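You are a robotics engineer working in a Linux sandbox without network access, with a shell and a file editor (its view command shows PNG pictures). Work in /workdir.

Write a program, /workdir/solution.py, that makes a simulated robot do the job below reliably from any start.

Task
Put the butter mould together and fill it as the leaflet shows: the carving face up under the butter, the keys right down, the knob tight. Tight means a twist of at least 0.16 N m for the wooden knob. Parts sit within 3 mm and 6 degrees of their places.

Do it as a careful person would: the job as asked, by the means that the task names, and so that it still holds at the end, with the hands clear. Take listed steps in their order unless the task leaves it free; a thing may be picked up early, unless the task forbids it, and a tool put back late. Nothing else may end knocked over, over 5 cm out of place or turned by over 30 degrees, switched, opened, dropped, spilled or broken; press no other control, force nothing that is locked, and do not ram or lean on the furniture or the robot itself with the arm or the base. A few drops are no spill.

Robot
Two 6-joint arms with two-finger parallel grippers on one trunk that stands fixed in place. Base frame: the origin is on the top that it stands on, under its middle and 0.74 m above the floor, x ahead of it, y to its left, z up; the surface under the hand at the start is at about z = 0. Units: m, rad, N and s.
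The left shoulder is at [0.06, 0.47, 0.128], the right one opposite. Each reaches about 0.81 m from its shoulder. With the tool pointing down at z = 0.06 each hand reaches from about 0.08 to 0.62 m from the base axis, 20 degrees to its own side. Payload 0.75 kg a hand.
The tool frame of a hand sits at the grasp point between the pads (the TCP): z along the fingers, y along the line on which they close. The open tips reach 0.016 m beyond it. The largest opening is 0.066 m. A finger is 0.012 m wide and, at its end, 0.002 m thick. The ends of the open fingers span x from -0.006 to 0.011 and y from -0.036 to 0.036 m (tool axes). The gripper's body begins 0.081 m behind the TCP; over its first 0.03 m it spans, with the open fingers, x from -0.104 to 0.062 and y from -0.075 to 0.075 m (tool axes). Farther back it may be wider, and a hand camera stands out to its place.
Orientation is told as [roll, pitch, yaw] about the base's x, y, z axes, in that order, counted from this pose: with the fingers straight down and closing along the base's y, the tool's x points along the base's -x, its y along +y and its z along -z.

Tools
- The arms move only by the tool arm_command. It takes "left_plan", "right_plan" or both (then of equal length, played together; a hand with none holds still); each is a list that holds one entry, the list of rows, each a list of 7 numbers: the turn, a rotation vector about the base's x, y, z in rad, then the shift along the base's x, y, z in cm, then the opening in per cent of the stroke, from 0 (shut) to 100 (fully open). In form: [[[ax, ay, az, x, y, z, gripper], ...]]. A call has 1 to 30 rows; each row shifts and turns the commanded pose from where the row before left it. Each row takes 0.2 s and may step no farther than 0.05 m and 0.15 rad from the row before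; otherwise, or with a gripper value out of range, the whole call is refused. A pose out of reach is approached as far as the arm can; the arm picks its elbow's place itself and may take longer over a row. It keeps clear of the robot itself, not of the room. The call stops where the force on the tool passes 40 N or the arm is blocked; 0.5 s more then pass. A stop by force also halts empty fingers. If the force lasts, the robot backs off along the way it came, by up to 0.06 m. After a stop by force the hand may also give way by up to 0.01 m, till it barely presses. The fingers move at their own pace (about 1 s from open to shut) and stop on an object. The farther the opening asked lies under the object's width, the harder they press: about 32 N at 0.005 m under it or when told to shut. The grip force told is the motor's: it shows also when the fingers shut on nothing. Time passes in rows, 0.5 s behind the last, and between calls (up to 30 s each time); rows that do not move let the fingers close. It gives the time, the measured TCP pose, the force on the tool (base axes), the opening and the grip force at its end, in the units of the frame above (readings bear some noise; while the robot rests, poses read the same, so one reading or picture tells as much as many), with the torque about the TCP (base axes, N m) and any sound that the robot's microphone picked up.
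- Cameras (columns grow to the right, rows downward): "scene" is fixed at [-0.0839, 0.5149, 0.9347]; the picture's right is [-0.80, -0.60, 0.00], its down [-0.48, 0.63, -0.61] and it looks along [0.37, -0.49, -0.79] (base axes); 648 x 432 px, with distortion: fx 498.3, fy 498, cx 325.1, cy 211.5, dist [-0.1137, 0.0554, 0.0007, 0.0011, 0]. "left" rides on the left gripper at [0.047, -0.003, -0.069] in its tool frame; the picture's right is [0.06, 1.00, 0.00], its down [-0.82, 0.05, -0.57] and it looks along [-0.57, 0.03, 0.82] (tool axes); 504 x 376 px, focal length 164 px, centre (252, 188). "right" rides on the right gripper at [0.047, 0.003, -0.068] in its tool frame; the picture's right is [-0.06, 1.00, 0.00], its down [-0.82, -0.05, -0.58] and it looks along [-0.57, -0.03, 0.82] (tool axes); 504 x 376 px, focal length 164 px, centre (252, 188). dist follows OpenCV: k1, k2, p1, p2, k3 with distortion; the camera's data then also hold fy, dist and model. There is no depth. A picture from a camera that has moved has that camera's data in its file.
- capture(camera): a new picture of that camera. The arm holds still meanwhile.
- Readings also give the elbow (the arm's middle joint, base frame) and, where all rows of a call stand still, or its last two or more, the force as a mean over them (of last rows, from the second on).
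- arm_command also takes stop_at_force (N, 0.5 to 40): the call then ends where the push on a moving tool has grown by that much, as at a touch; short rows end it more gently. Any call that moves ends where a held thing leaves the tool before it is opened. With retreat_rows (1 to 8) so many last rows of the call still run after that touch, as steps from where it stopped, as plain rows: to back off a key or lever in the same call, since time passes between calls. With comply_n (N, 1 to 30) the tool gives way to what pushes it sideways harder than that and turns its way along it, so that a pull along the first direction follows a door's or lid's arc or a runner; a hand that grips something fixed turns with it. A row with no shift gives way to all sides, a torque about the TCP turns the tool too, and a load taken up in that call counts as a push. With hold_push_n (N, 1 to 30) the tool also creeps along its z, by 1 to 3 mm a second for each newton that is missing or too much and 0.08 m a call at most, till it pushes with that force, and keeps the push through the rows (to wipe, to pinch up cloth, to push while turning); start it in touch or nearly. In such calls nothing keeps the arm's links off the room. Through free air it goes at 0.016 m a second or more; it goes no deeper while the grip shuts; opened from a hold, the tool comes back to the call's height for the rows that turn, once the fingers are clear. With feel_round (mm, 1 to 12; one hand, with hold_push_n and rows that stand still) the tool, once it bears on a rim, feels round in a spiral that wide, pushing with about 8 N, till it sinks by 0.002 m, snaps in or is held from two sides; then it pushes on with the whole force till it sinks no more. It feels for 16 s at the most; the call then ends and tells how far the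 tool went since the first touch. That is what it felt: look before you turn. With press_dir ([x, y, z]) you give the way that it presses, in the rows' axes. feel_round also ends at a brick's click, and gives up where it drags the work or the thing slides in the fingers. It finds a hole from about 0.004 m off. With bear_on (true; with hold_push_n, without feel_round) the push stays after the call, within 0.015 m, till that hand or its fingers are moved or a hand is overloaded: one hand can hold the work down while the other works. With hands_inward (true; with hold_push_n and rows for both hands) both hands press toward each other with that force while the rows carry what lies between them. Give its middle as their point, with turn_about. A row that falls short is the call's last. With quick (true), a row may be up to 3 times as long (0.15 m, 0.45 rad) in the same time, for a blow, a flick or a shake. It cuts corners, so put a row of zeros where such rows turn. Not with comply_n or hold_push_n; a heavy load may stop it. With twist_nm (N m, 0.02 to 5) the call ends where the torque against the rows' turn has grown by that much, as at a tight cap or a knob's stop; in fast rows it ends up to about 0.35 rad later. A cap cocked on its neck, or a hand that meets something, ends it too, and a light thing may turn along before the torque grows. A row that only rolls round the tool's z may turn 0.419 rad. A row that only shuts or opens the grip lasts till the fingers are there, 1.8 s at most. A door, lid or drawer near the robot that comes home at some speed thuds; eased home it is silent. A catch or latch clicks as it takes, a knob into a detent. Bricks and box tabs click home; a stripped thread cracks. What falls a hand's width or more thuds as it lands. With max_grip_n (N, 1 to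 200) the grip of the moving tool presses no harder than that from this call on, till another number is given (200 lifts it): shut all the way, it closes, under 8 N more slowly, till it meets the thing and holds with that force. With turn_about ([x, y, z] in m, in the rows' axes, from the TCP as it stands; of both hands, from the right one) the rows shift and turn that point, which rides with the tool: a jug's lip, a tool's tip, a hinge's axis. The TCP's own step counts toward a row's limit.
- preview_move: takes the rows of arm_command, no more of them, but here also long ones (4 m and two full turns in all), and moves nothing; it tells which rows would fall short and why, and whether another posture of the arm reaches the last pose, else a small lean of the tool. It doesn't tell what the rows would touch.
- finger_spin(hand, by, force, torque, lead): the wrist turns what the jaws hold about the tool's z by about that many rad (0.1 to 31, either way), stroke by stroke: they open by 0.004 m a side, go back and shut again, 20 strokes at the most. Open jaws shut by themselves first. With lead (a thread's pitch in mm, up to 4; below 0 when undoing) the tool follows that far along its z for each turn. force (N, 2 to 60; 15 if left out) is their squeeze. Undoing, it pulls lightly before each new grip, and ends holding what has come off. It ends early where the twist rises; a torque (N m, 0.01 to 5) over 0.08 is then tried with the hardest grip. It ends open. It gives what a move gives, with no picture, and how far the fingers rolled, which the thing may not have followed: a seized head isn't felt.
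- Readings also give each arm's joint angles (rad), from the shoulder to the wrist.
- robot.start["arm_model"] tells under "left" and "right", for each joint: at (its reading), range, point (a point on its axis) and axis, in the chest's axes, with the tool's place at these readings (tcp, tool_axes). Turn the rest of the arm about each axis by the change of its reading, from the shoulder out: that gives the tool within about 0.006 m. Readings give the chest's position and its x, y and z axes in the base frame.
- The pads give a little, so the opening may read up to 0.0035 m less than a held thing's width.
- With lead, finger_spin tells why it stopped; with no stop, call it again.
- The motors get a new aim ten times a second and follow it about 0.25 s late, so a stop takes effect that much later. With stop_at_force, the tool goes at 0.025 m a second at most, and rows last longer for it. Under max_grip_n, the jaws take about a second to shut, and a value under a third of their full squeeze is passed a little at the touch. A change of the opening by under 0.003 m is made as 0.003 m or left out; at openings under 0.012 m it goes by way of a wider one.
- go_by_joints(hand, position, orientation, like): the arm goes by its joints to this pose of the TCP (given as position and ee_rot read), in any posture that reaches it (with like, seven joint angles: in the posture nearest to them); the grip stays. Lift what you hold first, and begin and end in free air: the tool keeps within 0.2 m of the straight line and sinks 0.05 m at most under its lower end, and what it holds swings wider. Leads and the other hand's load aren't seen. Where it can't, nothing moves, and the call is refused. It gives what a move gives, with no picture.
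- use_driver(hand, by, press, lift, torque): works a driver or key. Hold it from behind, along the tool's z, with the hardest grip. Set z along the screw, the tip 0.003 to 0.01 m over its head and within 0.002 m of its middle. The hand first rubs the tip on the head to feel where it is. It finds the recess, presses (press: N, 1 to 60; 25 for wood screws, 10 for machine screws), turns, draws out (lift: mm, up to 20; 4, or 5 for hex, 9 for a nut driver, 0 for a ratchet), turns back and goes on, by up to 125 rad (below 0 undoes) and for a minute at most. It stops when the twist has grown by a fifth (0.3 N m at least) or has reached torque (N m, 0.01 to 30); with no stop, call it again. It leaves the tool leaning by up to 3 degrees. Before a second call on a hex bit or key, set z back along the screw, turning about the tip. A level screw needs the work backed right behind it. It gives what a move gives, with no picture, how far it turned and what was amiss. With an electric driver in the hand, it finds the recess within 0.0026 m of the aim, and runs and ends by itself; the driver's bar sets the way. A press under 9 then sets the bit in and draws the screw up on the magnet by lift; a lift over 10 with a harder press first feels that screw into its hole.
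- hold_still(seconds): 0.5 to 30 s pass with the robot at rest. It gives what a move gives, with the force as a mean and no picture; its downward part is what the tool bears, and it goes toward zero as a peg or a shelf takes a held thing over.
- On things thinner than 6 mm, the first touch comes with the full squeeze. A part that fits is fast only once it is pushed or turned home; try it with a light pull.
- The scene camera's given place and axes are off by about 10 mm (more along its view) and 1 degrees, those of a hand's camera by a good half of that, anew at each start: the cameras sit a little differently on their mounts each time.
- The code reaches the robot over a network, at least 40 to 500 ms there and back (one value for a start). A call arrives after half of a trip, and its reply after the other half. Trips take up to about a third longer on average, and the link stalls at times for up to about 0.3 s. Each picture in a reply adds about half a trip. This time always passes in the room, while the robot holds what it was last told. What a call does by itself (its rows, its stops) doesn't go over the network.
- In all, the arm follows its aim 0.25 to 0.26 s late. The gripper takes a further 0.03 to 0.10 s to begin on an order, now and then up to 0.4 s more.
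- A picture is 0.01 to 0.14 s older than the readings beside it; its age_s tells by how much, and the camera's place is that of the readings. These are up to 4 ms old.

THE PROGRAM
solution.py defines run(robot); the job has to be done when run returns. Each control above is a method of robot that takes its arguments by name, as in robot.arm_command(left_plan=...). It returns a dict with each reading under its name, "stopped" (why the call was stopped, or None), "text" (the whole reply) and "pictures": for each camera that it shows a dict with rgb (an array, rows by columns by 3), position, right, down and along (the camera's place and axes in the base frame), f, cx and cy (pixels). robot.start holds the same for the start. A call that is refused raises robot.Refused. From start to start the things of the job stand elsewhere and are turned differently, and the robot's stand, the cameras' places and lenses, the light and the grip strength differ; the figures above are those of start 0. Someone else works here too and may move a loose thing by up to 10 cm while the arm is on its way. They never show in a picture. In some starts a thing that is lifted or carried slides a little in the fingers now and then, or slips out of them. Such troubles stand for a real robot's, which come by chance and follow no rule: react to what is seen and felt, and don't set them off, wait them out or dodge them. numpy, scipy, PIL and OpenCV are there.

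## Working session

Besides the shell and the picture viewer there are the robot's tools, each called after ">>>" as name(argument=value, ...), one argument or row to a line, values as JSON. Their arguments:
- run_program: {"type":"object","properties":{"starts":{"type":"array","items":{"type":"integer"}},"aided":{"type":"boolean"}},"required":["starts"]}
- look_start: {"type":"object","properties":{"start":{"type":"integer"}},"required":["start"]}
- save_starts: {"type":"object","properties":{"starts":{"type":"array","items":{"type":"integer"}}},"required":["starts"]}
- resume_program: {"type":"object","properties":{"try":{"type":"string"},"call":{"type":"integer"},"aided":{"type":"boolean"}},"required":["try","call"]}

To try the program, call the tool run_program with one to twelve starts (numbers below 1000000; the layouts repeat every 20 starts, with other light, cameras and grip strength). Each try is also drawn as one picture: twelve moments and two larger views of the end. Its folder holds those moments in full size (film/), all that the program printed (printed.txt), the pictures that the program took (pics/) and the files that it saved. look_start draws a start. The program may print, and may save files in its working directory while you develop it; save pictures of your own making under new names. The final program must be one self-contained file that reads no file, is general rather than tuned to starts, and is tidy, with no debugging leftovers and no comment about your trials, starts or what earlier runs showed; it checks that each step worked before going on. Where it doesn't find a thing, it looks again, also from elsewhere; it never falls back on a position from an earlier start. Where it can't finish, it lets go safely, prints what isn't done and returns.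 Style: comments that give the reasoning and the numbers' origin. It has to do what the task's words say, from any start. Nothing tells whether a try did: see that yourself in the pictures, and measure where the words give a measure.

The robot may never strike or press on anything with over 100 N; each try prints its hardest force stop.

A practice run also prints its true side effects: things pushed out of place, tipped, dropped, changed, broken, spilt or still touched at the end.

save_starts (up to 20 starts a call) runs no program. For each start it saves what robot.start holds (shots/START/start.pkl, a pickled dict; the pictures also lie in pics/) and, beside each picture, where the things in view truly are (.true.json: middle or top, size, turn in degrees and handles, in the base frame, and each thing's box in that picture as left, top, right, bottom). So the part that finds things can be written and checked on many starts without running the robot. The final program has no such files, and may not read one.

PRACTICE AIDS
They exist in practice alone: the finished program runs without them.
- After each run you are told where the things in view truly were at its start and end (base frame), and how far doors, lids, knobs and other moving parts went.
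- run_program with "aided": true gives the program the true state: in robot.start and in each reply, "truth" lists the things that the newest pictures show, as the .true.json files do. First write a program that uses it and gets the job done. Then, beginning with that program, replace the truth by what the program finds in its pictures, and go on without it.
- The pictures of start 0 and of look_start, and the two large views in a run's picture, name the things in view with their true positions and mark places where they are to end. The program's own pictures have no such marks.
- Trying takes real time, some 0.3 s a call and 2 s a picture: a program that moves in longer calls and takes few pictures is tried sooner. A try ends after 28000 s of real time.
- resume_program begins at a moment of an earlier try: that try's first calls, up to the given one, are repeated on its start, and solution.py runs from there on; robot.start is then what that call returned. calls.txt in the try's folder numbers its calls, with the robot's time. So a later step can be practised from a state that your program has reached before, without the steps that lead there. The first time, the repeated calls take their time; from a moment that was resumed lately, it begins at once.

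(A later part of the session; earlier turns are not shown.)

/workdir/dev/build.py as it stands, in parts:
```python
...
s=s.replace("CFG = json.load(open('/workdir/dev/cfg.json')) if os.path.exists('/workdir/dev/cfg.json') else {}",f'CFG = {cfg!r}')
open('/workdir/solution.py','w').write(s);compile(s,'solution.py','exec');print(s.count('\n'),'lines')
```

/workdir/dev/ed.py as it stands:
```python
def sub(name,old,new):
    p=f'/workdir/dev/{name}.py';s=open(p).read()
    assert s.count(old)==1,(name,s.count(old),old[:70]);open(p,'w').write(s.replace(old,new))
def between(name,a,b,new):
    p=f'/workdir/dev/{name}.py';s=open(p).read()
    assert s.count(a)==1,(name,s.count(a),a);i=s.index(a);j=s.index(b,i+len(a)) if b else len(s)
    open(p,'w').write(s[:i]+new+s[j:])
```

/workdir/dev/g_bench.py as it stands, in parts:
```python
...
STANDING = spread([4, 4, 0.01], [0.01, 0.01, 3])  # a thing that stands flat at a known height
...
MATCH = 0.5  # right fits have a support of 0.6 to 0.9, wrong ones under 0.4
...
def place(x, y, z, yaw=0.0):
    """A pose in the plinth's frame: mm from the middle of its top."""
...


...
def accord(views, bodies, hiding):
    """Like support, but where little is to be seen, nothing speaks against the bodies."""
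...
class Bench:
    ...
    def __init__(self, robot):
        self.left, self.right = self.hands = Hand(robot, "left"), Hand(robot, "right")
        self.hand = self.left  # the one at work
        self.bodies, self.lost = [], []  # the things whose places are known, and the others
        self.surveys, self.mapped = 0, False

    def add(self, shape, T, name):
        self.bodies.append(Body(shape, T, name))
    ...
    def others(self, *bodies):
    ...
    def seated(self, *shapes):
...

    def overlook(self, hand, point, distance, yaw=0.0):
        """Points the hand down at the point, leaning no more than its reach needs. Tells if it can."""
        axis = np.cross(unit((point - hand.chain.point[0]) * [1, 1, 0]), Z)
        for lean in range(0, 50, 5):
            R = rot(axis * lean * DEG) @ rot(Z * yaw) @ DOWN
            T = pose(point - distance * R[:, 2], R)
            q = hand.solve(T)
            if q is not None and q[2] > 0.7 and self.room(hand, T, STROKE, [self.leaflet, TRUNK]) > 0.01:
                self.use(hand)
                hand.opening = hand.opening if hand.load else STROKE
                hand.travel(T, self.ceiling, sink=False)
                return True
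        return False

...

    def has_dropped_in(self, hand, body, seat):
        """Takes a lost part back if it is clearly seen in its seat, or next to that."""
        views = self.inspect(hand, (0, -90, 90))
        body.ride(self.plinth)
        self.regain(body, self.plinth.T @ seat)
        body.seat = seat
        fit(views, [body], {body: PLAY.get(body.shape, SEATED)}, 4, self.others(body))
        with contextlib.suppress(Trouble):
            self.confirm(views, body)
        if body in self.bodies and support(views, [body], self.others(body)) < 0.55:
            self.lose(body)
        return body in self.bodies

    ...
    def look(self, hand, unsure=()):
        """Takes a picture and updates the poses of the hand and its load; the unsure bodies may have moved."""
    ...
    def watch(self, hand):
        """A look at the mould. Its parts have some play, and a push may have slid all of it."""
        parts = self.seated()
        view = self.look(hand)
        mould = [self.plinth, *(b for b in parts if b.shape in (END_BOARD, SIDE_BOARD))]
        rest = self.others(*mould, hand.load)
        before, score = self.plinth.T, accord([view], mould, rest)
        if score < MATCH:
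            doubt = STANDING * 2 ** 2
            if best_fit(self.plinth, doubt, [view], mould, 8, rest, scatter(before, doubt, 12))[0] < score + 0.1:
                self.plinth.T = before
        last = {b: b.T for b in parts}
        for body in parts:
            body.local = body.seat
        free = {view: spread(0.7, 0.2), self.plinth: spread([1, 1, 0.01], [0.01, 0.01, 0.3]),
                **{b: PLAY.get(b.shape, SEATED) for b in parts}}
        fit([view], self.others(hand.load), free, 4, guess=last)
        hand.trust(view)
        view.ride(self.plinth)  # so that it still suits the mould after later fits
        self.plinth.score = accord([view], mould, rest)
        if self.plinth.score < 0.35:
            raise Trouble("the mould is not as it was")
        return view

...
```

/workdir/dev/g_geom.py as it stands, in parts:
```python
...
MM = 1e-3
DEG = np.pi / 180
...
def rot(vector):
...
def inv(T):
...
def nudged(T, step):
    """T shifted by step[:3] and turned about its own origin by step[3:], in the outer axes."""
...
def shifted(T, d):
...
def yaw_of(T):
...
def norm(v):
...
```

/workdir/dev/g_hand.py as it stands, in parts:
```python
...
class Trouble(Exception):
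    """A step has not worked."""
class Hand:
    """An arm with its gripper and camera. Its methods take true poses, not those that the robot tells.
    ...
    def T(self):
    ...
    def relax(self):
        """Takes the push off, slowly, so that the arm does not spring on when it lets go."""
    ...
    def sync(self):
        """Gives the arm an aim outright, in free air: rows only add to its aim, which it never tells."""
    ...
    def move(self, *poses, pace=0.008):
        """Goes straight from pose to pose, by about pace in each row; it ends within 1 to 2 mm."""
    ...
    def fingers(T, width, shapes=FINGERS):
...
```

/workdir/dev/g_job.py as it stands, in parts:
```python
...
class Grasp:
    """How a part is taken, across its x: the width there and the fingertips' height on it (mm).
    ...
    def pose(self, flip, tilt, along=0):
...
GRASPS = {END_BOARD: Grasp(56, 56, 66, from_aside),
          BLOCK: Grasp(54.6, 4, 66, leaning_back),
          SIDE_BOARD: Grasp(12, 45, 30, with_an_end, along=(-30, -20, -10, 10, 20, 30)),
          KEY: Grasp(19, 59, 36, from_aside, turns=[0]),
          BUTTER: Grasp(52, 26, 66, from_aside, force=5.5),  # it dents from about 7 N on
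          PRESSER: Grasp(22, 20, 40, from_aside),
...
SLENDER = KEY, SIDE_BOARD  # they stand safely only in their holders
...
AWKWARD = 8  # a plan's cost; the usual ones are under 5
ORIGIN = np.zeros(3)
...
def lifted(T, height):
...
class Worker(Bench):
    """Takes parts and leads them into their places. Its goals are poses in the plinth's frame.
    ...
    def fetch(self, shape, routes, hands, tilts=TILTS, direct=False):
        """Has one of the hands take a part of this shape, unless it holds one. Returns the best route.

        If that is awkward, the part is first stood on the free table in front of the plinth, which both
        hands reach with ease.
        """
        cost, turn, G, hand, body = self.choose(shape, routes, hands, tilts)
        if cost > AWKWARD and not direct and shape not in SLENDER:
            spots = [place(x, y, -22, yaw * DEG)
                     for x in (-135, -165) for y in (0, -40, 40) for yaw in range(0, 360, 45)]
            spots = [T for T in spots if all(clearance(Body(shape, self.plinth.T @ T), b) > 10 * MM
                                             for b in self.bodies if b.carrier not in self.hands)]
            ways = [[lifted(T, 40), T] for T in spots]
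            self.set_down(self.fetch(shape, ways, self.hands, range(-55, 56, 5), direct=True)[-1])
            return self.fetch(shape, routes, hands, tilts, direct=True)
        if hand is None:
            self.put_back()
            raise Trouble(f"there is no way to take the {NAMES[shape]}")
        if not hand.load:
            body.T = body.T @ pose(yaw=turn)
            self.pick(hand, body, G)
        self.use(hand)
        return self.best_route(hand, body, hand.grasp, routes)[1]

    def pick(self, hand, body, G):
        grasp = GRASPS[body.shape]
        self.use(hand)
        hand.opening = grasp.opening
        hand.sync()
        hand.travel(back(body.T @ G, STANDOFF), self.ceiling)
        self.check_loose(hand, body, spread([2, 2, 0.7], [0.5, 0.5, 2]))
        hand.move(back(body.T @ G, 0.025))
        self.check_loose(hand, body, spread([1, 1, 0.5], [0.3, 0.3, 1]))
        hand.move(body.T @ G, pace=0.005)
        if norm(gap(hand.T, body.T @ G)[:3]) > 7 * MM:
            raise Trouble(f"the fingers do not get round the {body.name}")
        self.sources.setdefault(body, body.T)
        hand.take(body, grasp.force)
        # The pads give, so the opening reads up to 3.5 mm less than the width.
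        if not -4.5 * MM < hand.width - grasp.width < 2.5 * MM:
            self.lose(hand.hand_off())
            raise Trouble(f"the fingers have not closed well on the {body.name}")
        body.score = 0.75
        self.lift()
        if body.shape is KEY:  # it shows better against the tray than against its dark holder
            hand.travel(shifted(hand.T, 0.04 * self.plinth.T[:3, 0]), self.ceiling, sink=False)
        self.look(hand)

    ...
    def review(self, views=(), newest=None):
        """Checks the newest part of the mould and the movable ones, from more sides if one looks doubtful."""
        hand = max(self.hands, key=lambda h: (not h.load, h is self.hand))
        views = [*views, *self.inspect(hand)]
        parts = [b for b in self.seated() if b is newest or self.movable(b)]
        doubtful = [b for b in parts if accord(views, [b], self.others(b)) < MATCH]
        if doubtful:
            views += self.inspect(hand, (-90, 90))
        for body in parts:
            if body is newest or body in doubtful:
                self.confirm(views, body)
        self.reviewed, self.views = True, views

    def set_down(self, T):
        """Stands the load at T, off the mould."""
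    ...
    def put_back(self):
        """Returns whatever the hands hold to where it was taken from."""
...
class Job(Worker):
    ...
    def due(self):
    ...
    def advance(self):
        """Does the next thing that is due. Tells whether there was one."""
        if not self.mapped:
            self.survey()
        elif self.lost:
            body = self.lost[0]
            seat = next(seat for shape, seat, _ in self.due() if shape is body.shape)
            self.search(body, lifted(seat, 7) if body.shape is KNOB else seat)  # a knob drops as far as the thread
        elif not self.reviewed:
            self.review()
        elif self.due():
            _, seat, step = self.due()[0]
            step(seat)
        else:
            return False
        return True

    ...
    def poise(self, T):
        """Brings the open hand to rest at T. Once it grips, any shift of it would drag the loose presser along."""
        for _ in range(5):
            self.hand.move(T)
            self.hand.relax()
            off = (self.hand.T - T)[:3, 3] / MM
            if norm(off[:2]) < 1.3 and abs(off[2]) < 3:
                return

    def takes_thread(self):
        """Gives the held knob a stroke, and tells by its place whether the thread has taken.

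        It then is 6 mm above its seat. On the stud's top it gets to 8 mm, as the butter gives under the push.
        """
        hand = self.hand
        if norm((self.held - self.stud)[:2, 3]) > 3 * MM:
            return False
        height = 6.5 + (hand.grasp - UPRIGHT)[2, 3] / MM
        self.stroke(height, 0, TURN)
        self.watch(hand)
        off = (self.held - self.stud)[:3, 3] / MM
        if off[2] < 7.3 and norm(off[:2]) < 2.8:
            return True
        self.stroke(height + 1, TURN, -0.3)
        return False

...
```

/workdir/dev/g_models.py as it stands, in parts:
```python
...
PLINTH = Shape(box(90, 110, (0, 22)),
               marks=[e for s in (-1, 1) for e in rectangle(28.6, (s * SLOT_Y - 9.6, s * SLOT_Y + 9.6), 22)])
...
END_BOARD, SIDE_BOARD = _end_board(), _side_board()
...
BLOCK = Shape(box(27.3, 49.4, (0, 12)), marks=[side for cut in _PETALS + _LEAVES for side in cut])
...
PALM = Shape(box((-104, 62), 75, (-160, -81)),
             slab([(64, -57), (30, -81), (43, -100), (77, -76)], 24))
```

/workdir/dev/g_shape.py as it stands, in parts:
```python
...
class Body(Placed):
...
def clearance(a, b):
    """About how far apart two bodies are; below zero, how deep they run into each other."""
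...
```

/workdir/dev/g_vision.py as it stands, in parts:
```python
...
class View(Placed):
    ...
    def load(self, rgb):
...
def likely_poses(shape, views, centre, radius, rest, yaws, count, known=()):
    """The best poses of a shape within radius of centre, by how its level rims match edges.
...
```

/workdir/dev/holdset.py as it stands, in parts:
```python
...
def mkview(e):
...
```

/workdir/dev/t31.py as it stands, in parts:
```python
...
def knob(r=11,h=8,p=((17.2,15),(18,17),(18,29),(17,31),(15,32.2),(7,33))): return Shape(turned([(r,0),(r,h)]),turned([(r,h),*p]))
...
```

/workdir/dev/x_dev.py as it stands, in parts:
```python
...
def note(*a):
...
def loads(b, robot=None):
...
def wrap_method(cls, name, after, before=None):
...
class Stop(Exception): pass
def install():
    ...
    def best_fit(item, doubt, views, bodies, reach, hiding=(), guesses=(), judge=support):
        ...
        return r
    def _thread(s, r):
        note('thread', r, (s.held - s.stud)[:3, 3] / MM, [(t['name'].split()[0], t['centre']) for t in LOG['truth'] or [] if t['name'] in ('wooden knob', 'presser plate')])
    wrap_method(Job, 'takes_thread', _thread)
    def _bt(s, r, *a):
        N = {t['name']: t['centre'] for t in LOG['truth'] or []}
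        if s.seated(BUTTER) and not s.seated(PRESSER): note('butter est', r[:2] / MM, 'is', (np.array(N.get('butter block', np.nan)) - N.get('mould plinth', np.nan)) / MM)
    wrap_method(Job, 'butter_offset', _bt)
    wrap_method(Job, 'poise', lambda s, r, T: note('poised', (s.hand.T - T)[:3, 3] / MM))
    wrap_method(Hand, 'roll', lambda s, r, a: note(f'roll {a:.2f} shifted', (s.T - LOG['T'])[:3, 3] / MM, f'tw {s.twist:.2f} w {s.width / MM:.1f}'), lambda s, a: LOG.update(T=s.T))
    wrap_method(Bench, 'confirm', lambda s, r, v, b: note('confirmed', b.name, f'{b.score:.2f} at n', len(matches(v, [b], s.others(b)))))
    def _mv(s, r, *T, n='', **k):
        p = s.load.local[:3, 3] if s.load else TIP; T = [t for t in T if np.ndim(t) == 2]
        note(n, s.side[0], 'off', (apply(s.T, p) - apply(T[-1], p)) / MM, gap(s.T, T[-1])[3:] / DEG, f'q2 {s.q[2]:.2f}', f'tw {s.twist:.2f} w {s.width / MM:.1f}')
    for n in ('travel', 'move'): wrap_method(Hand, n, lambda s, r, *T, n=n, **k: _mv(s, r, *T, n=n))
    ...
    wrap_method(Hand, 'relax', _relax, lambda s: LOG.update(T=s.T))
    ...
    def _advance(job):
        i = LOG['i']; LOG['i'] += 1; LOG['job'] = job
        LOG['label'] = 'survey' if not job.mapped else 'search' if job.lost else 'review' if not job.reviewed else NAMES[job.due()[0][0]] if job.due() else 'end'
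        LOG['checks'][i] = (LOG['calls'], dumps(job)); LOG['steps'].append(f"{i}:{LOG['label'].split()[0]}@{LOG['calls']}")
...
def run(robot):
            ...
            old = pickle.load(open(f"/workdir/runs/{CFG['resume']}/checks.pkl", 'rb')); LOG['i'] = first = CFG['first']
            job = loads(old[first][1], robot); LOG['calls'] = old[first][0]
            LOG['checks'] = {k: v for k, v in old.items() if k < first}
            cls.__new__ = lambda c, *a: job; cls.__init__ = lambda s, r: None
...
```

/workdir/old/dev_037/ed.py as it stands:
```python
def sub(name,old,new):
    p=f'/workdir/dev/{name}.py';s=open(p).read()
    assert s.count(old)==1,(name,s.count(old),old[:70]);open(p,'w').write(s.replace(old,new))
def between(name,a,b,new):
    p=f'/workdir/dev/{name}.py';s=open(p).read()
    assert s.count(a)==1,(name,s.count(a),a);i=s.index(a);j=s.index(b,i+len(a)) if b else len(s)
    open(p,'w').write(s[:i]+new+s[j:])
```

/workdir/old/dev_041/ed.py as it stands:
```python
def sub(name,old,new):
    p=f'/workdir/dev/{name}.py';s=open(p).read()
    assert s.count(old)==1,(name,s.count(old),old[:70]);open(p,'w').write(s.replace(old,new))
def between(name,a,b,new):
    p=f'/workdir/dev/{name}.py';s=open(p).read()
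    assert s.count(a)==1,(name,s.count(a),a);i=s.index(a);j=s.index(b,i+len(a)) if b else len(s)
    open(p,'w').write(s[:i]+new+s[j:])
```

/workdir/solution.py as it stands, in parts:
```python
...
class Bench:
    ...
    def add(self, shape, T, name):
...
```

View /workdir/pics/a.png

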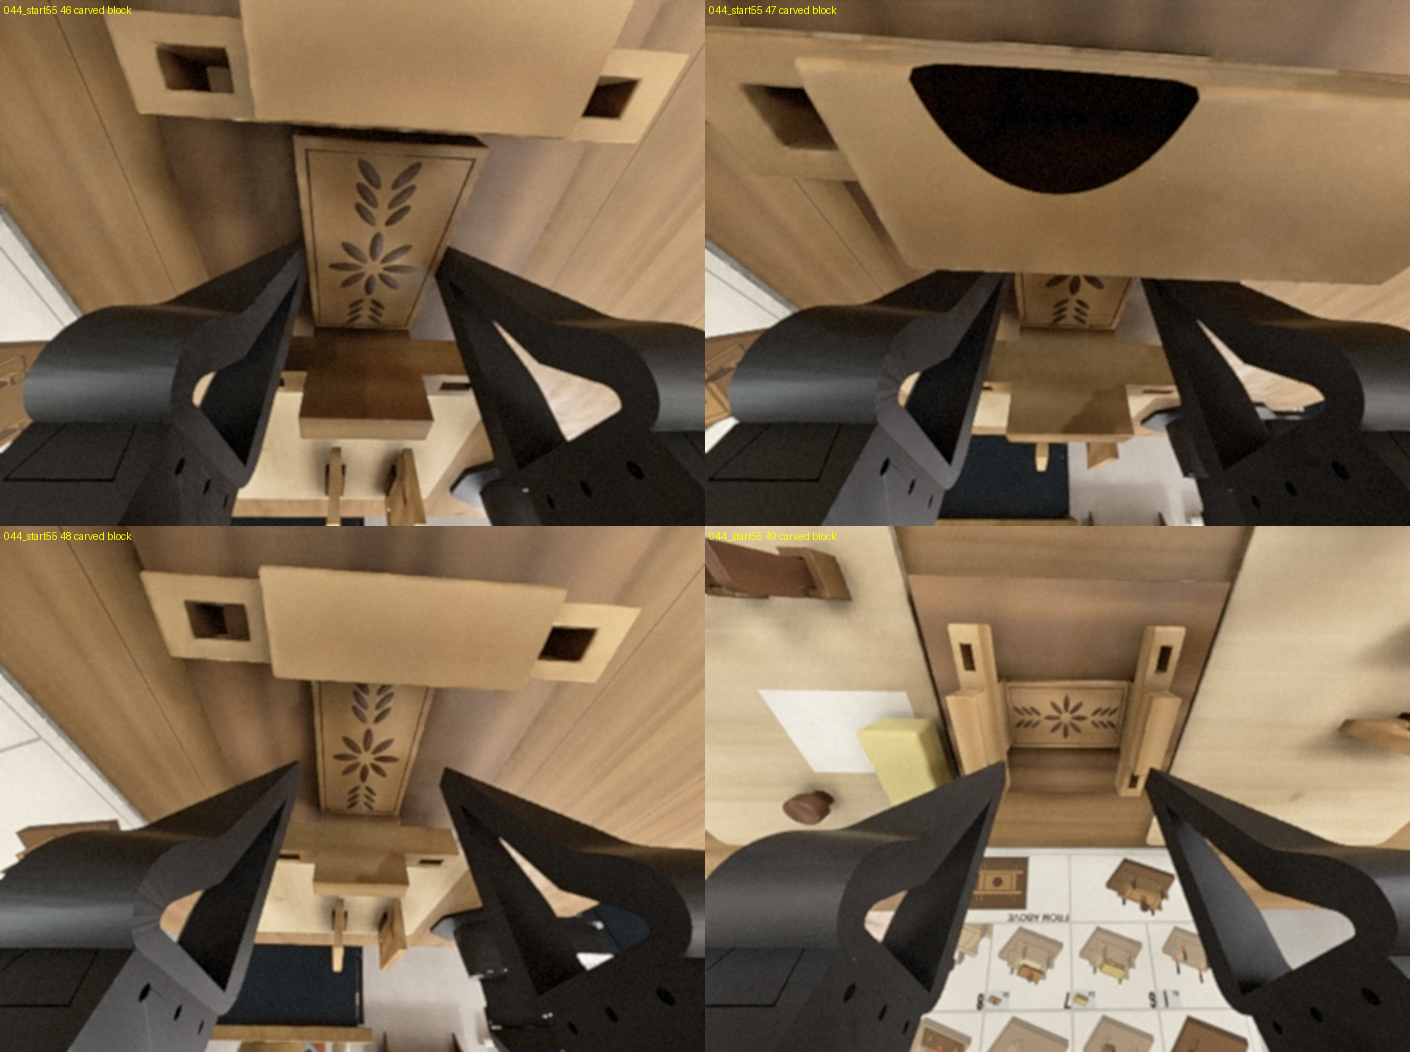

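```bash
cd /workdir && export OMP_NUM_THREADS=1 OPENBLAS_NUM_THREADS=1 && cat > dev/bk2.py <<'EOF'
exec(open('/workdir/dev/holdset.py').read())
for r in sorted(glob.glob('/workdir/runs/03[5678]_*')):
    if not os.path.exists(r+'/views.pkl'): continue
    E=loads(open(r+'/views.pkl','rb').read())
    K=[i for i,e in enumerate(E) if e['load'] is not None and e['bodies'][e['load']][0] is BLOCK]
    if not K: continue
    o=''
    for i in range(K[-1]-3,K[-1]+2):
        e=E[i];v=mkview(e);pl=[b for b in v.bodies if b.shape is PLINTH][0].T
        tool=inv(pl)@v.T@inv(e['mount']);s=np.sign(tool[1,0])
        ends=sorted([Body(END_BOARD,inv(pl)@b.T) for b in v.bodies if b.shape is END_BOARD],key=lambda b:-s*b.T[1,3])
        G=[*Hand.fingers(tool,0.055),Body(PALM,tool)]
        o+=f" | {np.degrees(np.arcsin(-s*tool[1,2])):.0f}° {[min(round(clearance(g,b)/MM) for g in G) for b in ends]} t{max([0]+[t['tilt'] for t in e['truth'] or [] if t['name']=='end board'])}"
    print(r[-11:],o)
def tilted(angle, height, toward_low_end=0):
    middle = place(0, -np.sign(angle) * toward_low_end, height + 49.4 * abs(np.sin(angle * DEG)) + 6)
    return middle @ pose(R=rot(X * angle * DEG)) @ pose(-6 * MM * Z)
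ends=[Body(END_BOARD,place(0,e*59,-8)) for e in(-1,1)]
for along in (-10,0,10):
  for tilt in range(-20,21,5):
    G=GRASPS[BLOCK].pose(1,tilt*DEG,along);o=''
    for a in(-27,27):
        o+=' | '+str([min(round(clearance(g,b)/MM) for g in [*Hand.fingers(T@G,0.06),Body(PALM,T@G)] for b in ends) for T in [tilted(a, 26, 1), tilted(a, 4, 0.7), tilted(a / 2, 3), place(0,0,0)]])
    print(along,tilt,f'back {np.degrees(np.arcsin(-np.sign(G[1,0])*G[1,2])):.0f} camside {np.sign(G[1,0])}',o)
EOF
python3 dev/bk2.py
```

```text
036_start22  | -22° [40, 20] t0 | -22° [38, 7] t0 | -10° [26, 9] t0 | 0° [10, 21] t0 | 0° [30, 28] t0
036_start24  | 22° [22, 44] t0 | 22° [10, 43] t0 | 11° [11, 31] t0 | 1° [9, 19] t0 | 0° [32, 27] t0
036_start26  | -21° [39, 22] t0 | -21° [37, 10] t0 | -4° [22, 17] t4 | 7° [6, 27] t0 | 7° [23, 36] t0
036_start27  | -37° [38, 11] t0 | -36° [38, 2] t0 | -25° [39, 3] t0 | -14° [22, 4] t1 | -14° [46, 12] t0
036_start28  | 22° [21, 46] t0 | 22° [10, 43] t0 | 11° [11, 32] t3 | 0° [11, 20] t0 | -1° [30, 29] t0
036_start29  | -37° [35, 13] t0 | -36° [35, 4] t0 | -26° [37, 4] t1 | -14° [22, 5] t1 | -14° [49, 14] t0
036_start30  | -22° [38, 23] t0 | -22° [36, 10] t0 | -4° [23, 18] t3 | 6° [9, 28] t0 | 7° [23, 38] t0
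036_start31  | 22° [24, 45] t0 | 22° [13, 44] t0 | 11° [15, 31] t0 | 0° [11, 18] t0 | -1° [33, 27] t0
036_start34  | -41° [37, 9] t0 | -41° [36, 4] t0 | -30° [38, 3] t0 | -20° [26, 4] t0 | -20° [52, 7] t0
036_start38  | 22° [22, 47] t0 | 22° [10, 43] t0 | 11° [13, 31] t3 | 0° [10, 19] t0 | 0° [32, 27] t0
036_start56  | -22° [40, 20] t0 | -21° [38, 9] t0 | -10° [27, 11] t0 | 0° [10, 21] t0 | 1° [30, 30] t0
037_start23  | -23° [42, 19] t0 | -22° [40, 7] t0 | -12° [28, 9] t2 | -0° [12, 18] t0 | -1° [33, 28] t0
037_start24  | -22° [42, 19] t0 | -22° [39, 7] t0 | -11° [27, 12] t4 | 0° [11, 20] t0 | -0° [32, 28] t0
037_start25  | 22° [24, 43] t0 | 23° [11, 42] t0 | 11° [14, 29] t0 | 0° [11, 18] t0 | -0° [32, 26] t0
037_start27  | -37° [36, 13] t0 | -36° [36, 2] t0 | -26° [38, 3] t0 | -14° [22, 4] t1 | -14° [43, 12] t0
037_start28  | 22° [24, 43] t0 | 22° [13, 40] t0 | 11° [13, 29] t0 | 0° [11, 16] t0 | -0° [31, 26] t0
037_start30  | -22° [36, 23] t0 | -22° [34, 11] t0 | -3° [21, 20] t4 | 8° [6, 29] t0 | 8° [19, 43] t8
037_start31  | 22° [23, 45] t0 | 22° [12, 44] t0 | 11° [14, 31] t0 | 0° [11, 18] t0 | 0° [32, 26] t0
037_start32  | 21° [26, 46] t0 | 21° [15, 43] t0 | 10° [16, 28] t0 | -1° [17, 15] t0 | -1° [36, 26] t0
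037_start33  | 22° [22, 45] t0 | 22° [10, 44] t0 | 11° [12, 33] t0 | -0° [11, 20] t0 | -0° [31, 28] t0
037_start34  | -42° [37, 9] t0 | -42° [37, 2] t0 | -31° [37, 2] t0 | -21° [29, 4] t0 | -21° [50, 9] t0
037_start35  | -22° [43, 17] t0 | -22° [42, 5] t0 | -11° [27, 8] t0 | 0° [10, 19] t0 | -0° [33, 28] t0
037_start37  | 23° [24, 43] t0 | 23° [12, 43] t0 | 12° [12, 30] t0 | 1° [11, 18] t0 | -0° [32, 28] t0
038_start40  | -37° [38, 11] t0 | -36° [37, 4] t0 | -25° [38, 3] t0 | -15° [22, 4] t0 | -15° [47, 11] t0
038_start42  | -22° [41, 20] t0 | -22° [40, 8] t0 | -4° [22, 13] t0 | 7° [6, 26] t0 | 6° [25, 35] t8
038_start45  | 22° [24, 44] t0 | 22° [11, 43] t0 | 11° [12, 33] t8 | -0° [11, 18] t0 | -1° [30, 27] t0
038_start46  | 23° [23, 48] t0 | 23° [11, 47] t0 | 12° [14, 33] t0 | 1° [14, 21] t0 | 1° [33, 31] t0
038_start49  | -37° [37, 12] t0 | -37° [37, 4] t0 | -25° [39, 4] t0 | -15° [23, 5] t0 | -15° [47, 12] t0
038_start54  | -42° [37, 8] t0 | -42° [37, 2] t0 | -31° [38, 4] t1 | -20° [26, 4] t0 | -20° [51, 6] t0
038_start58  | 23° [25, 42] t0 | 23° [11, 43] t1 | 11° [12, 29] t8 | 0° [11, 16] t0 | 0° [32, 27] t0
038_start76  | 22° [22, 45] t0 | 23° [9, 43] t0 | 11° [12, 30] t0 | 1° [10, 18] t0 | 1° [33, 26] t0
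-10 -20 back -20 camside -1.0  | [11, 7, 8, 8] | [24, 18, 20, 8]
-10 -15 back -15 camside -1.0  | [15, 7, 8, 9] | [21, 15, 20, 9]
-10 -10 back -10 camside -1.0  | [17, 7, 9, 15] | [19, 11, 16, 15]
-10 -5 back -5 camside -1.0  | [21, 8, 10, 16] | [16, 8, 12, 16]
-10 0 back 0 camside -1.0  | [23, 12, 14, 14] | [14, 7, 8, 14]
-10 5 back 5 camside -1.0  | [26, 16, 19, 10] | [12, 6, 8, 10]
-10 10 back 10 camside -1.0  | [29, 20, 22, 9] | [9, 6, 7, 9]
-10 15 back 15 camside -1.0  | [31, 23, 19, 8] | [6, 6, 7, 8]
-10 20 back 20 camside -1.0  | [33, 27, 15, 7] | [6, 3, 5, 7]
0 -20 back -20 camside -1.0  | [6, 4, 5, 7] | [32, 25, 14, 7]
0 -15 back -15 camside -1.0  | [9, 6, 7, 8] | [29, 21, 17, 8]
0 -10 back -10 camside -1.0  | [11, 6, 7, 9] | [26, 17, 19, 9]
0 -5 back -5 camside -1.0  | [14, 7, 8, 12] | [23, 14, 16, 12]
0 0 back 0 camside -1.0  | [17, 7, 9, 12] | [21, 11, 14, 12]
0 5 back 5 camside -1.0  | [19, 9, 13, 7] | [19, 8, 10, 7]
0 10 back 10 camside -1.0  | [22, 13, 16, 4] | [16, 7, 8, 4]
0 15 back 15 camside -1.0  | [24, 17, 20, 4] | [13, 7, 8, 4]
0 20 back 20 camside -1.0  | [27, 20, 18, 4] | [10, 7, 7, 4]
10 -20 back -20 camside -1.0  | [5, -3, -1, 2] | [29, 25, 10, 2]
10 -15 back -15 camside -1.0  | [5, 1, 3, 6] | [32, 23, 14, 6]
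10 -10 back -10 camside -1.0  | [6, 4, 5, 7] | [34, 18, 18, 7]
10 -5 back -5 camside -1.0  | [8, 6, 6, 8] | [29, 16, 16, 8]
10 0 back 0 camside -1.0  | [10, 6, 7, 9] | [25, 11, 12, 9]
10 5 back 5 camside -1.0  | [12, 6, 8, 7] | [22, 11, 8, 7]
10 10 back 10 camside -1.0  | [14, 7, 11, 4] | [17, 8, 5, 4]
10 15 back 15 camside -1.0  | [17, 9, 14, -2] | [16, 8, 5, -2]
10 20 back 20 camside -1.0  | [20, 12, 15, -2] | [16, 8, 6, -2]
```

```bash
cd /workdir && python3 - <<'EOF'
exec(open('/workdir/dev/ed.py').read())
sub('g_job','''BLOCK: Grasp(54.6, 4, 66, leaning_back),''','''BLOCK: Grasp(54.6, 4, 66, leaning_back, along=(-10, 10)),  # the camera then ends beyond an end board''')
between('g_job','''        for _ in range(5):
            self.hand.move(T)
''','''    def takes_thread(self)''','''        hand, trim = self.hand, ORIGIN
        hand.sync()
        for _ in range(5):
            hand.move(shifted(T, trim))
            hand.relax()
            miss = (T - hand.T)[:3, 3]
            if norm(miss[:2]) < 1.3 * MM and abs(miss[2]) < 3 * MM:
                return
            trim = np.clip(trim + 0.4 * miss, -3 * MM, 3 * MM)

''')
EOF
python3 dev/build.py x_dev resume=044_start93 first=15
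```

```text
2071 lines
```

>>> resume_program(
  try="044_start93",
  call=508,
  aided=true,
)

```text
start 93: the program ran to its end; ended at 1240 s after 155 calls; force stops 0; side effects: none; picture: runs/045_start93/film.png
truly, at the start (base frame, m): mould plinth middle [0.335, 0.015, 0.011], turned -90.0 degrees; end board middle [0.302, 0.25, 0.045], turned -90.0 degrees; side board middle [0.262, 0.38, 0.041], turned -90.0 degrees; end board middle [0.162, 0.149, 0.035], turned -73.0 degrees; side board middle [0.347, 0.38, 0.041], turned -90.0 degrees; walnut key middle [0.251, -0.155, 0.046], turned -90.0 degrees; walnut key middle [0.25, -0.215, 0.046], turned -90.0 degrees; walnut key middle [0.25, -0.275, 0.046], turned -90.0 degrees; walnut key middle [0.25, -0.335, 0.046], turned -90.0 degrees; carved block middle [0.481, 0.289, 0.016], turned 110.0 degrees; butter block middle [0.343, -0.184, 0.029], turned 176.0 degrees; presser plate middle [0.37, -0.377, 0.032], turned 83.0 degrees; wooden knob middle [0.472, -0.26, 0.027], turned -90.0 degrees; butter board middle [0.362, -0.28, 0.016], turned -90.0 degrees; mould board middle [0.362, 0.31, 0.011], turned -90.0 degrees; butter mould leaflet middle [0.637, 0.004, 0.133], turned -90.0 degrees
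truly, at the end (base frame, m): mould plinth middle [0.335, 0.015, 0.011], turned -90.0 degrees; end board middle [0.335, -0.045, 0.049], turned -90.0 degrees; side board middle [0.37, 0.014, 0.053], turned -91.0 degrees; end board middle [0.336, 0.074, 0.049], turned -91.0 degrees; side board middle [0.301, 0.015, 0.053], turned -91.0 degrees; walnut key middle [0.386, 0.073, 0.066], turned -91.0 degrees; walnut key middle [0.285, 0.074, 0.066], turned 89.0 degrees; walnut key middle [0.385, -0.045, 0.066], turned -91.0 degrees; walnut key middle [0.284, -0.044, 0.066], turned 89.0 degrees; presser plate middle [0.335, 0.014, 0.094], turned 88.0 degrees; wooden knob middle [0.335, 0.014, 0.121], turned 87.0 degrees; mould board middle [0.362, 0.31, 0.011], turned -90.0 degrees; butter board middle [0.362, -0.28, 0.016], turned -90.0 degrees
The mould is together and filled, and the knob is tight.
15:knob@508 16:end@662 t 1240 cpu 21
```

```bash
cd /workdir && python3 dev/build.py x_dev resume=044_start62 first=14
```

```text
2071 lines
```

>>> resume_program(
  try="044_start62",
  call=623,
  aided=true,
)

```text
start 62: the program ran to its end; ended at 1428 s after 181 calls; force stops 0; side effects: none; picture: runs/046_start62/film.png
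truly, at the start (base frame, m): mould plinth middle [0.335, 0.015, 0.011], turned -90.0 degrees; end board middle [0.305, 0.32, 0.045], turned 179.0 degrees; side board middle [0.262, 0.38, 0.041], turned -90.0 degrees; end board middle [0.302, 0.18, 0.045], turned -90.0 degrees; side board middle [0.347, 0.38, 0.041], turned -90.0 degrees; walnut key middle [0.251, -0.155, 0.046], turned -90.0 degrees; walnut key middle [0.25, -0.215, 0.046], turned -90.0 degrees; walnut key middle [0.25, -0.275, 0.046], turned -90.0 degrees; walnut key middle [0.25, -0.335, 0.046], turned -90.0 degrees; carved block middle [0.481, 0.382, 0.016], turned -49.0 degrees; butter block middle [0.365, -0.195, 0.029], turned -90.0 degrees; presser plate middle [0.459, -0.379, 0.032], turned -164.0 degrees; wooden knob middle [0.44, -0.26, 0.027], turned 25.0 degrees; mould board middle [0.362, 0.31, 0.011], turned -90.0 degrees; butter board middle [0.362, -0.28, 0.016], turned -90.0 degrees; butter mould leaflet middle [0.635, 0.015, 0.133], turned -90.0 degrees
truly, at the end (base frame, m): mould plinth middle [0.331, 0.018, 0.011], turned -91.0 degrees; end board middle [0.329, -0.041, 0.049], turned -92.0 degrees; side board middle [0.365, 0.016, 0.053], turned -92.0 degrees; end board middle [0.332, 0.076, 0.049], turned -92.0 degrees; side board middle [0.296, 0.018, 0.053], turned -92.0 degrees; walnut key middle [0.382, 0.075, 0.066], turned -92.0 degrees; walnut key middle [0.282, 0.078, 0.066], turned 88.0 degrees; walnut key middle [0.379, -0.043, 0.066], turned -92.0 degrees; walnut key middle [0.279, -0.04, 0.066], turned 88.0 degrees; presser plate middle [0.331, 0.018, 0.094], turned -93.0 degrees; wooden knob middle [0.331, 0.018, 0.121], turned 35.0 degrees; mould board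 middle [0.362, 0.31, 0.011], turned -90.0 degrees; butter board middle [0.362, -0.28, 0.016], turned -90.0 degrees
The mould is together and filled, and the knob is tight.
14:knob@623 15:end@803 t 1428 cpu 20
```

```bash
cd /workdir; for r in runs/04[56]_*; do echo "== $r"; awk '/thread True/{f=1} f' $r/log.txt | grep -h "poised\|move . off\|roll 5.2" | sed -E 's/ +/ /g; s/.*poised(.*)/ =>\1/; s/.*move . off (\[[^]]*\]).*/\1/; s/.*roll 5.20 shifted(.*)/ R\1@/' | tr -d '\n' | tr '@' '\n'; echo; grep -h "roll 0\." $r/log.txt | tail -10 | sed -E 's/.*roll (0\.[0-9]+).*tw ([-0-9.]+).*/\1:\2/' | tr '\n' ' '; echo " n=$(grep -c 'roll 0\.' $r/log.txt)"; done
```

```text
== runs/045_start93
[-1.19 -0.29 -0.81] => [-1.04 -0.52 -0.11] R [-0.09 0.4 -0.01] tw 0.05 w 34.8
[-1.13 -1.75 -1.88][-1.41 -1.17 -1.24] => [-0.4 -0.23 0.9 ] R [ 0.08 -0.7 0.01] tw 0.07 w 35.0
[-1.91 -0.66 0.9 ][-0.75 -0.99 0.82] => [-0.4 0.03 1.3 ] R [-0.2 -0. -0.1] tw 0.08 w 35.0
[-1.89 0.71 -0.26][-1.78 -0.32 -0.46] => [-1.16 -0.58 0.48] R [0.3 0.4 1.19] tw 0.05 w 34.8
[-1.3 -1.01 -0.99][-1.44 -1.33 -1.5 ] => [-0.32 -0.96 -1.07] R [0.21 0.6 1.19] tw 0.05 w 34.7
[-1.21 -0.46 1.03] => [-0.97 -0.85 1.04] R [ 0.3 -0.01 -1. ] tw 0.06 w 34.7
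[-0.13 -0.64 -2.44] => [-0.36 -0.4 -2.55][-0.4 0.89 -0.92]
0.20:0.05 0.20:0.07 0.20:0.06 0.20:0.15 0.04:0.17 0.04:0.21 0.04:0.16 0.04:0.27 0.04:0.24 0.04:0.29  n=12
== runs/046_start62
[-1.74 0.38 -0.62][-2.46 -0.24 -0.69][-0.99 -2.03 1.1 ][-0.35 -0.29 -1.57] => [ 0.71 0.2 -2.31] R [-0.62 0.47 -0.48] tw 0.01 w 35.0
[-1.1 -0.02 0.41] => [-0.77 -0.4 1.83] R [0.37 0.61 1.91] tw 0.04 w 35.0
[-1.4 -0.33 -0.81][-1.7 -0.64 -0.84][-2.55 -0.33 -2.5 ][-1.45 -0.12 -3.59] => [ 0.16 0.34 -1.01] R [-0.53 0.3 0.97] tw 0.07 w 35.0
[ 0.13 -0.86 0.02] => [ 0.2 -0.97 0.1 ] R [-0.35 1. -0.4 ] tw 0.02 w 34.8
[-0.2 0.14 1.35] => [-0.41 -0.25 1.28] R [ 0.48 0.69 -0.92] tw 0.04 w 34.5
[-0.93 -1.58 1.81][-1.27 -0.76 -0.33] => [-0.47 -0.78 -0.06][-1.02 -0.54 0.05][-0.87 -1.23 -1.21] => [-0.13 -0.3 -0.55][-0.81 1.55 -1.24]
0.20:0.03 0.20:0.04 0.20:0.16 0.04:0.12 0.04:0.20 0.04:0.20 0.04:0.20 0.04:0.25 0.04:0.25 0.04:0.29  n=39
```

```bash
cd /workdir && cp -r dev old/dev_046 && sed -n '1,/^class Chain/p' dev/g_geom.py; cat dev/g_shape.py; python3 dev/build.py; python3 - <<'EOF'
import ast,re,collections
s=open('/workdir/solution.py').read();t=ast.parse(s)
names=collections.Counter(re.findall(r'[A-Za-z_]\w*',re.sub(r'#.*','',s)))
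d=set()
for n in ast.walk(t):
    if isinstance(n,(ast.FunctionDef,ast.ClassDef)): d.add(n.name)
    if isinstance(n,ast.Name) and isinstance(n.ctx,ast.Store): d.add(n.id)
    if isinstance(n,ast.Attribute) and isinstance(n.ctx,ast.Store): d.add(n.attr)
    if isinstance(n,ast.alias): d.add(n.asname or n.name)
    if isinstance(n,ast.arg): d.add(n.arg)
loads={n.id for n in ast.walk(t) if isinstance(n,ast.Name) and isinstance(n.ctx,ast.Load)}|{n.attr for n in ast.walk(t) if isinstance(n,ast.Attribute) and isinstance(n.ctx,ast.Load)}
print('unused',sorted(d-loads))
for f in ast.walk(t):
    if isinstance(f,ast.FunctionDef):
        st={n.id for n in ast.walk(f) if isinstance(n,ast.Name) and isinstance(n.ctx,ast.Store)}|{a.arg for a in f.args.args}
        ld={n.id for n in ast.walk(f) if isinstance(n,ast.Name) and isinstance(n.ctx,ast.Load)}
        if st-ld-{'_','self'}: print(f.name,st-ld-{'_','self'})
print([i+1 for i,l in enumerate(s.split('\n')) if len(l)>120])
EOF
grep -h SOUND runs/04[1456]_*/log.txt | sed -E 's/^\[[^]]*\]//' | cut -c1-100 | sort | uniq -c | sort -rn | head
```

```text
import contextlib
import copy
import itertools

import cv2
import numpy as np
from scipy.linalg import block_diag
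from scipy.spatial import ConvexHull
from scipy.spatial.transform import Rotation

MM = 1e-3
DEG = np.pi / 180
X, Y, Z = np.eye(3)
DOWN = np.diag([-1.0, 1.0, -1.0])  # the tool's axes when its roll, pitch and yaw read zero


# ---------------------------------------------------------------- poses (4 x 4 matrices)

def rot(vector):
    return cv2.Rodrigues(np.asarray(vector, float))[0]


def rotvec(R):
    return Rotation.from_matrix(R).as_rotvec()


def pose(p=(0, 0, 0), R=None, yaw=0.0):
    T = np.eye(4)
    T[:3, :3] = rot(Z * yaw) if R is None else R
    T[:3, 3] = p
    return T


def inv(T):
    return pose(-T[:3, :3].T @ T[:3, 3], T[:3, :3].T)


def apply(T, points):
    return np.asarray(points) @ T[:3, :3].T + T[:3, 3]


def nudged(T, step):
    """T shifted by step[:3] and turned about its own origin by step[3:], in the outer axes."""
    return pose(T[:3, 3] + step[:3], rot(step[3:]) @ T[:3, :3])


def shifted(T, d):
    return pose(T[:3, 3] + d, T[:3, :3])


def gap(A, B):
    """The step for which nudged(B, step) is A."""
    return np.r_[A[:3, 3] - B[:3, 3], rotvec(A[:3, :3] @ B[:3, :3].T)]


def yaw_of(T):
    return np.arctan2(T[1, 0], T[0, 0])


def wrap(angle, period=2 * np.pi):
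    return (angle + period / 2) % period - period / 2


def first(items):
    return items[0]


def unit(v):
    return v / np.linalg.norm(v, axis=-1, keepdims=True)


def norm(v):
    return float(np.linalg.norm(v))


def spread(shift, turn, axes=np.eye(3), pivot=np.zeros(3)):
    """A pose's covariance from standard deviations in mm and degrees: one number, or one for each axis.

    The turns are about a point that lies at pivot from the pose's origin.
    """
    modes = np.kron(np.eye(2), axes)
    modes[:3, 3:] = np.cross(pivot, axes.T).T
    return modes * np.r_[np.ones(3) * shift * MM, np.ones(3) * turn * DEG] ** 2 @ modes.T


class Chain:


# ---------------------------------------------------------------- shapes

def box(x, y, z):
    """The corners of a box, in mm; a single number stands for that much to either side."""
    spans = [(-s, s) if np.isscalar(s) else s for s in (x, y, z)]
    return np.array([[a, b, c] for a in spans[0] for b in spans[1] for c in spans[2]], float)


def slab(outline, half):
    """An outline of (x, z) points, drawn out along y."""
    return np.array([[x, y, z] for x, z in outline for y in (-half, half)], float)


def turned(profile, sides=24):
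    """A turned piece from (radius, z) points."""
    angles = np.arange(sides) * 2 * np.pi / sides
    return np.array([[r * np.cos(a), r * np.sin(a), z] for r, z in profile for a in angles])


def rounded(x, y, radius, levels):
    """A plate with round corners; levels are (inset, z) pairs."""
    angles = np.linspace(0, np.pi / 2, 5)
    return np.array([[sx * (x - radius + (radius - inset) * np.cos(a)),
                      sy * (y - radius + (radius - inset) * np.sin(a)), z]
                     for inset, z in levels for sx in (-1, 1) for sy in (-1, 1) for a in angles])


def rectangle(x, y, z):
    c = box(x, y, (z, z))[[0, 2, 6, 4]]
    return [(c[i], c[(i + 1) % 4]) for i in range(4)]


def oval(x, y, z, long, wide, angle):
    """The sides of a level ellipse with these half axes; the long one is turned from x by angle (degrees)."""
    t = np.arange(17) * np.pi / 8
    c = apply(pose((x, y, z), yaw=angle * DEG), np.c_[long * np.cos(t), wide * np.sin(t), 0 * t])
    return list(zip(c, c[1:]))


class Solid:
    """A convex piece: the points x with normal . x + offset <= 0 for all its faces."""

    def __init__(self, corners):
        self.hull = ConvexHull(corners)
        planes = np.unique(self.hull.equations.round(7), axis=0)
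        self.normal, self.offset = planes[:, :3], planes[:, 3]
        self.centre = corners.mean(0)
        self.radius = np.linalg.norm(corners - self.centre, axis=1).max()

    def depth(self, points):
        """How far inside the points lie (below zero: at least that far outside)."""
        return -(points @ self.normal.T + self.offset).max(1)

    def edges(self):
        h = self.hull
        for i, neighbours in enumerate(h.neighbors):
            for k, j in enumerate(neighbours):
                if j > i and h.equations[i, :3] @ h.equations[j, :3] < 0.99999:
                    a, b = h.points[np.delete(h.simplices[i], k)]
                    yield a, b, h.equations[i, :3], h.equations[j, :3]

    def hides(self, eye, points):
        """Which lines of sight pass through the piece, shrunk a little so that it spares its own edges."""
        ray = points - eye
        along = np.clip(ray @ (self.centre - eye) / (ray * ray).sum(1), 0, 1)
        near = np.linalg.norm(eye + along[:, None] * ray - self.centre, axis=1) < self.radius
        if near.any():
            slope = ray[near] @ self.normal.T + 1e-12
            cut = -(self.normal @ eye + self.offset + 0.1 * MM) / slope
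            enter = np.where(slope < 0, cut, 0).max(1)
            leave = np.where(slope > 0, cut, 1).min(1)
            near[near] = np.maximum(enter, 0) < np.minimum(leave, 1)
        return near


class Shape:
    """A rigid thing made of convex pieces (mm), with a point on each mm of its edges.

    marks are edges that lie in an upward face: the rim of a shallow slot, a carving, a sheet of paper.
    """

    def __init__(self, *pieces, marks=()):
        self.solids = [Solid(p * MM) for p in pieces]
        self.corners = np.vstack(pieces) * MM
        self.centre = (self.corners.min(0) + self.corners.max(0)) / 2
        self.radius = np.linalg.norm(self.corners - self.centre, axis=1).max()
        runs = [self._run(a * MM, b * MM, Z, Z, 1.0) for a, b in marks]
        for solid in self.solids:
            others = [s for s in self.solids if s is not solid]
            for a, b, n1, n2 in solid.edges():
                # Where faces meet at under 40 degrees, the edge shows only as an outline.
                run = self._run(a, b, n1, n2, float(n1 @ n2 < np.cos(40 * DEG)))
                # An edge is gone where another piece lies against one of its faces.
                free = np.ones(len(run), bool)
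                for face, other_face in ((n1, n2), (n2, n1)):
                    probe = run[:, :3] + 0.05 * MM * (face - unit(other_face - face * (n1 @ n2)))
                    for other in others:
                        free &= other.depth(probe) < 0
                runs.append(run[free])
        table = np.vstack(runs)
        self.points, self.steps, self.n1, self.n2 = (table[:, i:i + 3] for i in (0, 3, 6, 9))
        self.crease = table[:, 12] > 0
        self.probes = np.vstack([self.points[::3], [s.centre for s in self.solids]])  # for collision tests

    @staticmethod
    def _run(a, b, n1, n2, crease):
        count = max(1, round(norm(b - a) / MM))
        points = a + np.outer((np.arange(count) + 0.5) / count, b - a)
        return np.c_[points, np.tile(np.r_[(b - a) / count, n1, n2, crease], (count, 1))]

    def depth(self, points):
        return np.max([s.depth(points) for s in self.solids], axis=0)

    def hides(self, eye, points):
        hidden = np.zeros(len(points), bool)
        for solid in self.solids:
            hidden |= solid.hides(eye, points)
        return hidden


class Placed:
    """Something with a pose T in the base frame. If it rides on a carrier, it moves with that."""
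    carrier = None

    @property
    def T(self):
        return self.carrier.T @ self.local if self.carrier else self.local

    @T.setter
    def T(self, T):
        self.local = inv(self.carrier.T) @ T if self.carrier else T

    def ride(self, carrier):
        self.carrier, self.T = carrier, self.T


class Body(Placed):
    def __init__(self, shape, T, name=""):
        self.shape, self.T, self.name = shape, T, name
        self.seat = None  # its place in the plinth's frame, once it has been put there
        self.score = 0.0  # its support in the newest picture
        self.grounded = False  # whether a hand keeps it pressed onto the plinth
        self.fresh = False  # whether a hand has lifted it since it was last seen
        self.failures = 0  # how many steps have failed while a hand held it

    @property
    def corners(self):
        return apply(self.T, self.shape.corners)

    def hides(self, eye, points):
        back = inv(self.T)
        return self.shape.hides(apply(back, eye), apply(back, points))

    def depth(self, points):
        return self.shape.depth(apply(inv(self.T), points))


def clearance(a, b):
    """About how far apart two bodies are; below zero, how deep they run into each other."""
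    apart = norm(apply(a.T, a.shape.centre) - apply(b.T, b.shape.centre)) - a.shape.radius - b.shape.radius
    if apart > 0.03:
        return apart
    return -max(p.depth(apply(q.T, q.shape.probes)).max() for p, q in ((a, b), (b, a)))
1937 lines
unused ['_', '__len__']
[]
```

```bash
cd /workdir && python3 - <<'EOF'
exec(open('/workdir/dev/ed.py').read())
sub('g_geom','''import contextlib
''','''"""Puts the butter mould together and fills it, in the leaflet's order.

End boards, carved block, side boards, keys, butter, presser, knob. The parts have under 1 mm of play,
and the arms' readings are off by several mm. So edge models of all things are fitted to the hands'
pictures, which tells where the things are, how the arms err, and how a part lies in the fingers.
Each step checks its outcome. After a trouble the hand backs off, looks for what is amiss, and goes on
with the first step that is still due.
"""
import contextlib
''')
sub('g_bench','''    def has_dropped_in(self''','''    def search_mould(self):
        """Looks for the plinth, with all that is on it, round the place where it last was."""
        mould, last = [self.plinth, *self.seated()], self.plinth.T
        hand = self.lookout()
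        views = [self.look(hand, mould) for yaw in (0, -90, 90) if self.overlook(hand, last[:3, 3], 0.18, yaw * DEG)]
        yaws = yaw_of(last) + np.arange(-45, 46, 3) * DEG
        guesses = likely_poses(PLINTH, views, last[:3, 3], 0.13, pose(), yaws, 4)
        self.astray = False
        if best_fit(self.plinth, STANDING * 10 ** 2, views, mould, 6, self.others(*mould), guesses)[0] < MATCH:
            self.plinth.T = last
            raise Trouble("the mould was not found")

    def has_dropped_in(self''')
sub('g_bench','''        self.surveys, self.mapped = 0, False
''','''        self.surveys, self.mapped = 0, False
        self.astray = False  # whether the mould has been missed in its place
''')
sub('g_bench','''        self.plinth.score = accord([view], mould, rest)
        if self.plinth.score < 0.35:
''','''        self.plinth.score = accord([view], mould, rest)
        if self.plinth.score < 0.35:
            self.astray = True
''')
sub('g_bench','''    def overlook(self''','''    def lookout(self):
        """The hand to look with: an empty one, if possible the one at work."""
        return max(self.hands, key=lambda h: (not h.load, h is self.hand))

    def overlook(self''')
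sub('g_job','''        hand = max(self.hands, key=lambda h: (not h.load, h is self.hand))
''','''        hand = self.lookout()
''')
sub('g_job','''        elif self.lost:
            body = self.lost[0]
''','''        elif self.astray:
            self.search_mould()
        elif self.lost and self.lookout().load:
            self.put_back()
        elif self.lost:
            body = self.lost[0]
''')
between('g_job','''        if cost > AWKWARD and not direct and shape not in SLENDER:''','''        if hand is None:''','''        ways = self.ways_to_table(shape) if cost > AWKWARD and not direct and shape not in SLENDER else []
        if ways:
            self.set_down(self.fetch(shape, ways, self.hands, range(-55, 56, 5), direct=True)[-1])
            return self.fetch(shape, routes, hands, tilts, direct=True)
''')
sub('g_job','''    def pick(self, hand, body, G):''','''    def ways_to_table(self, shape):
        spots = [place(x, y, -22, yaw * DEG) for x in (-135, -165) for y in (0, -40, 40) for yaw in range(0, 360, 45)]
        standing = [b for b in self.bodies if b.carrier not in self.hands]
        return [[lifted(T, 40), T] for T in spots
                if all(clearance(Body(shape, self.plinth.T @ T), b) > 10 * MM for b in standing)]

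    def pick(self, hand, body, G):''')
sub('x_dev',"""'survey' if not job.mapped else""","""'survey' if not job.mapped else 'mould' if job.astray else""")
sub('x_dev',"""LOG['calls'] = old[first][0]
""","""LOG['calls'] = old[first][0]; job.astray = False
""")
sub('x_dev',"""    wrap_method(Job, 'poise',""","""    wrap_method(Bench, 'search_mould', lambda s, r: note('mould found', s.plinth.T[:3, 3] / MM, yaw_of(s.plinth.T) / DEG))
    wrap_method(Job, 'poise',""")
EOF
cat > dev/x_move.py <<'EOF'
def _false():
    hover = Worker.hover; done = set()
    def h(job, where):
        k = job.hand.load.name
        if k not in done and k in ('end board', 'carved block'):
            done.add(k); note('plinth was', job.plinth.T[:3, 3] / MM, yaw_of(job.plinth.T) / DEG)
            job.plinth.T = nudged(job.plinth.T, np.array([-0.04, 0.06, 0, 0, 0, 0.3]) if k[0] == 'e' else np.array([0.02, -0.025, 0, 0, 0, -0.1]))
        hover(job, where)
    Worker.hover = h
_false()
EOF
python3 dev/build.py x_dev x_move resume=044_start81 first=1 last=10
```

```text
2116 lines
```

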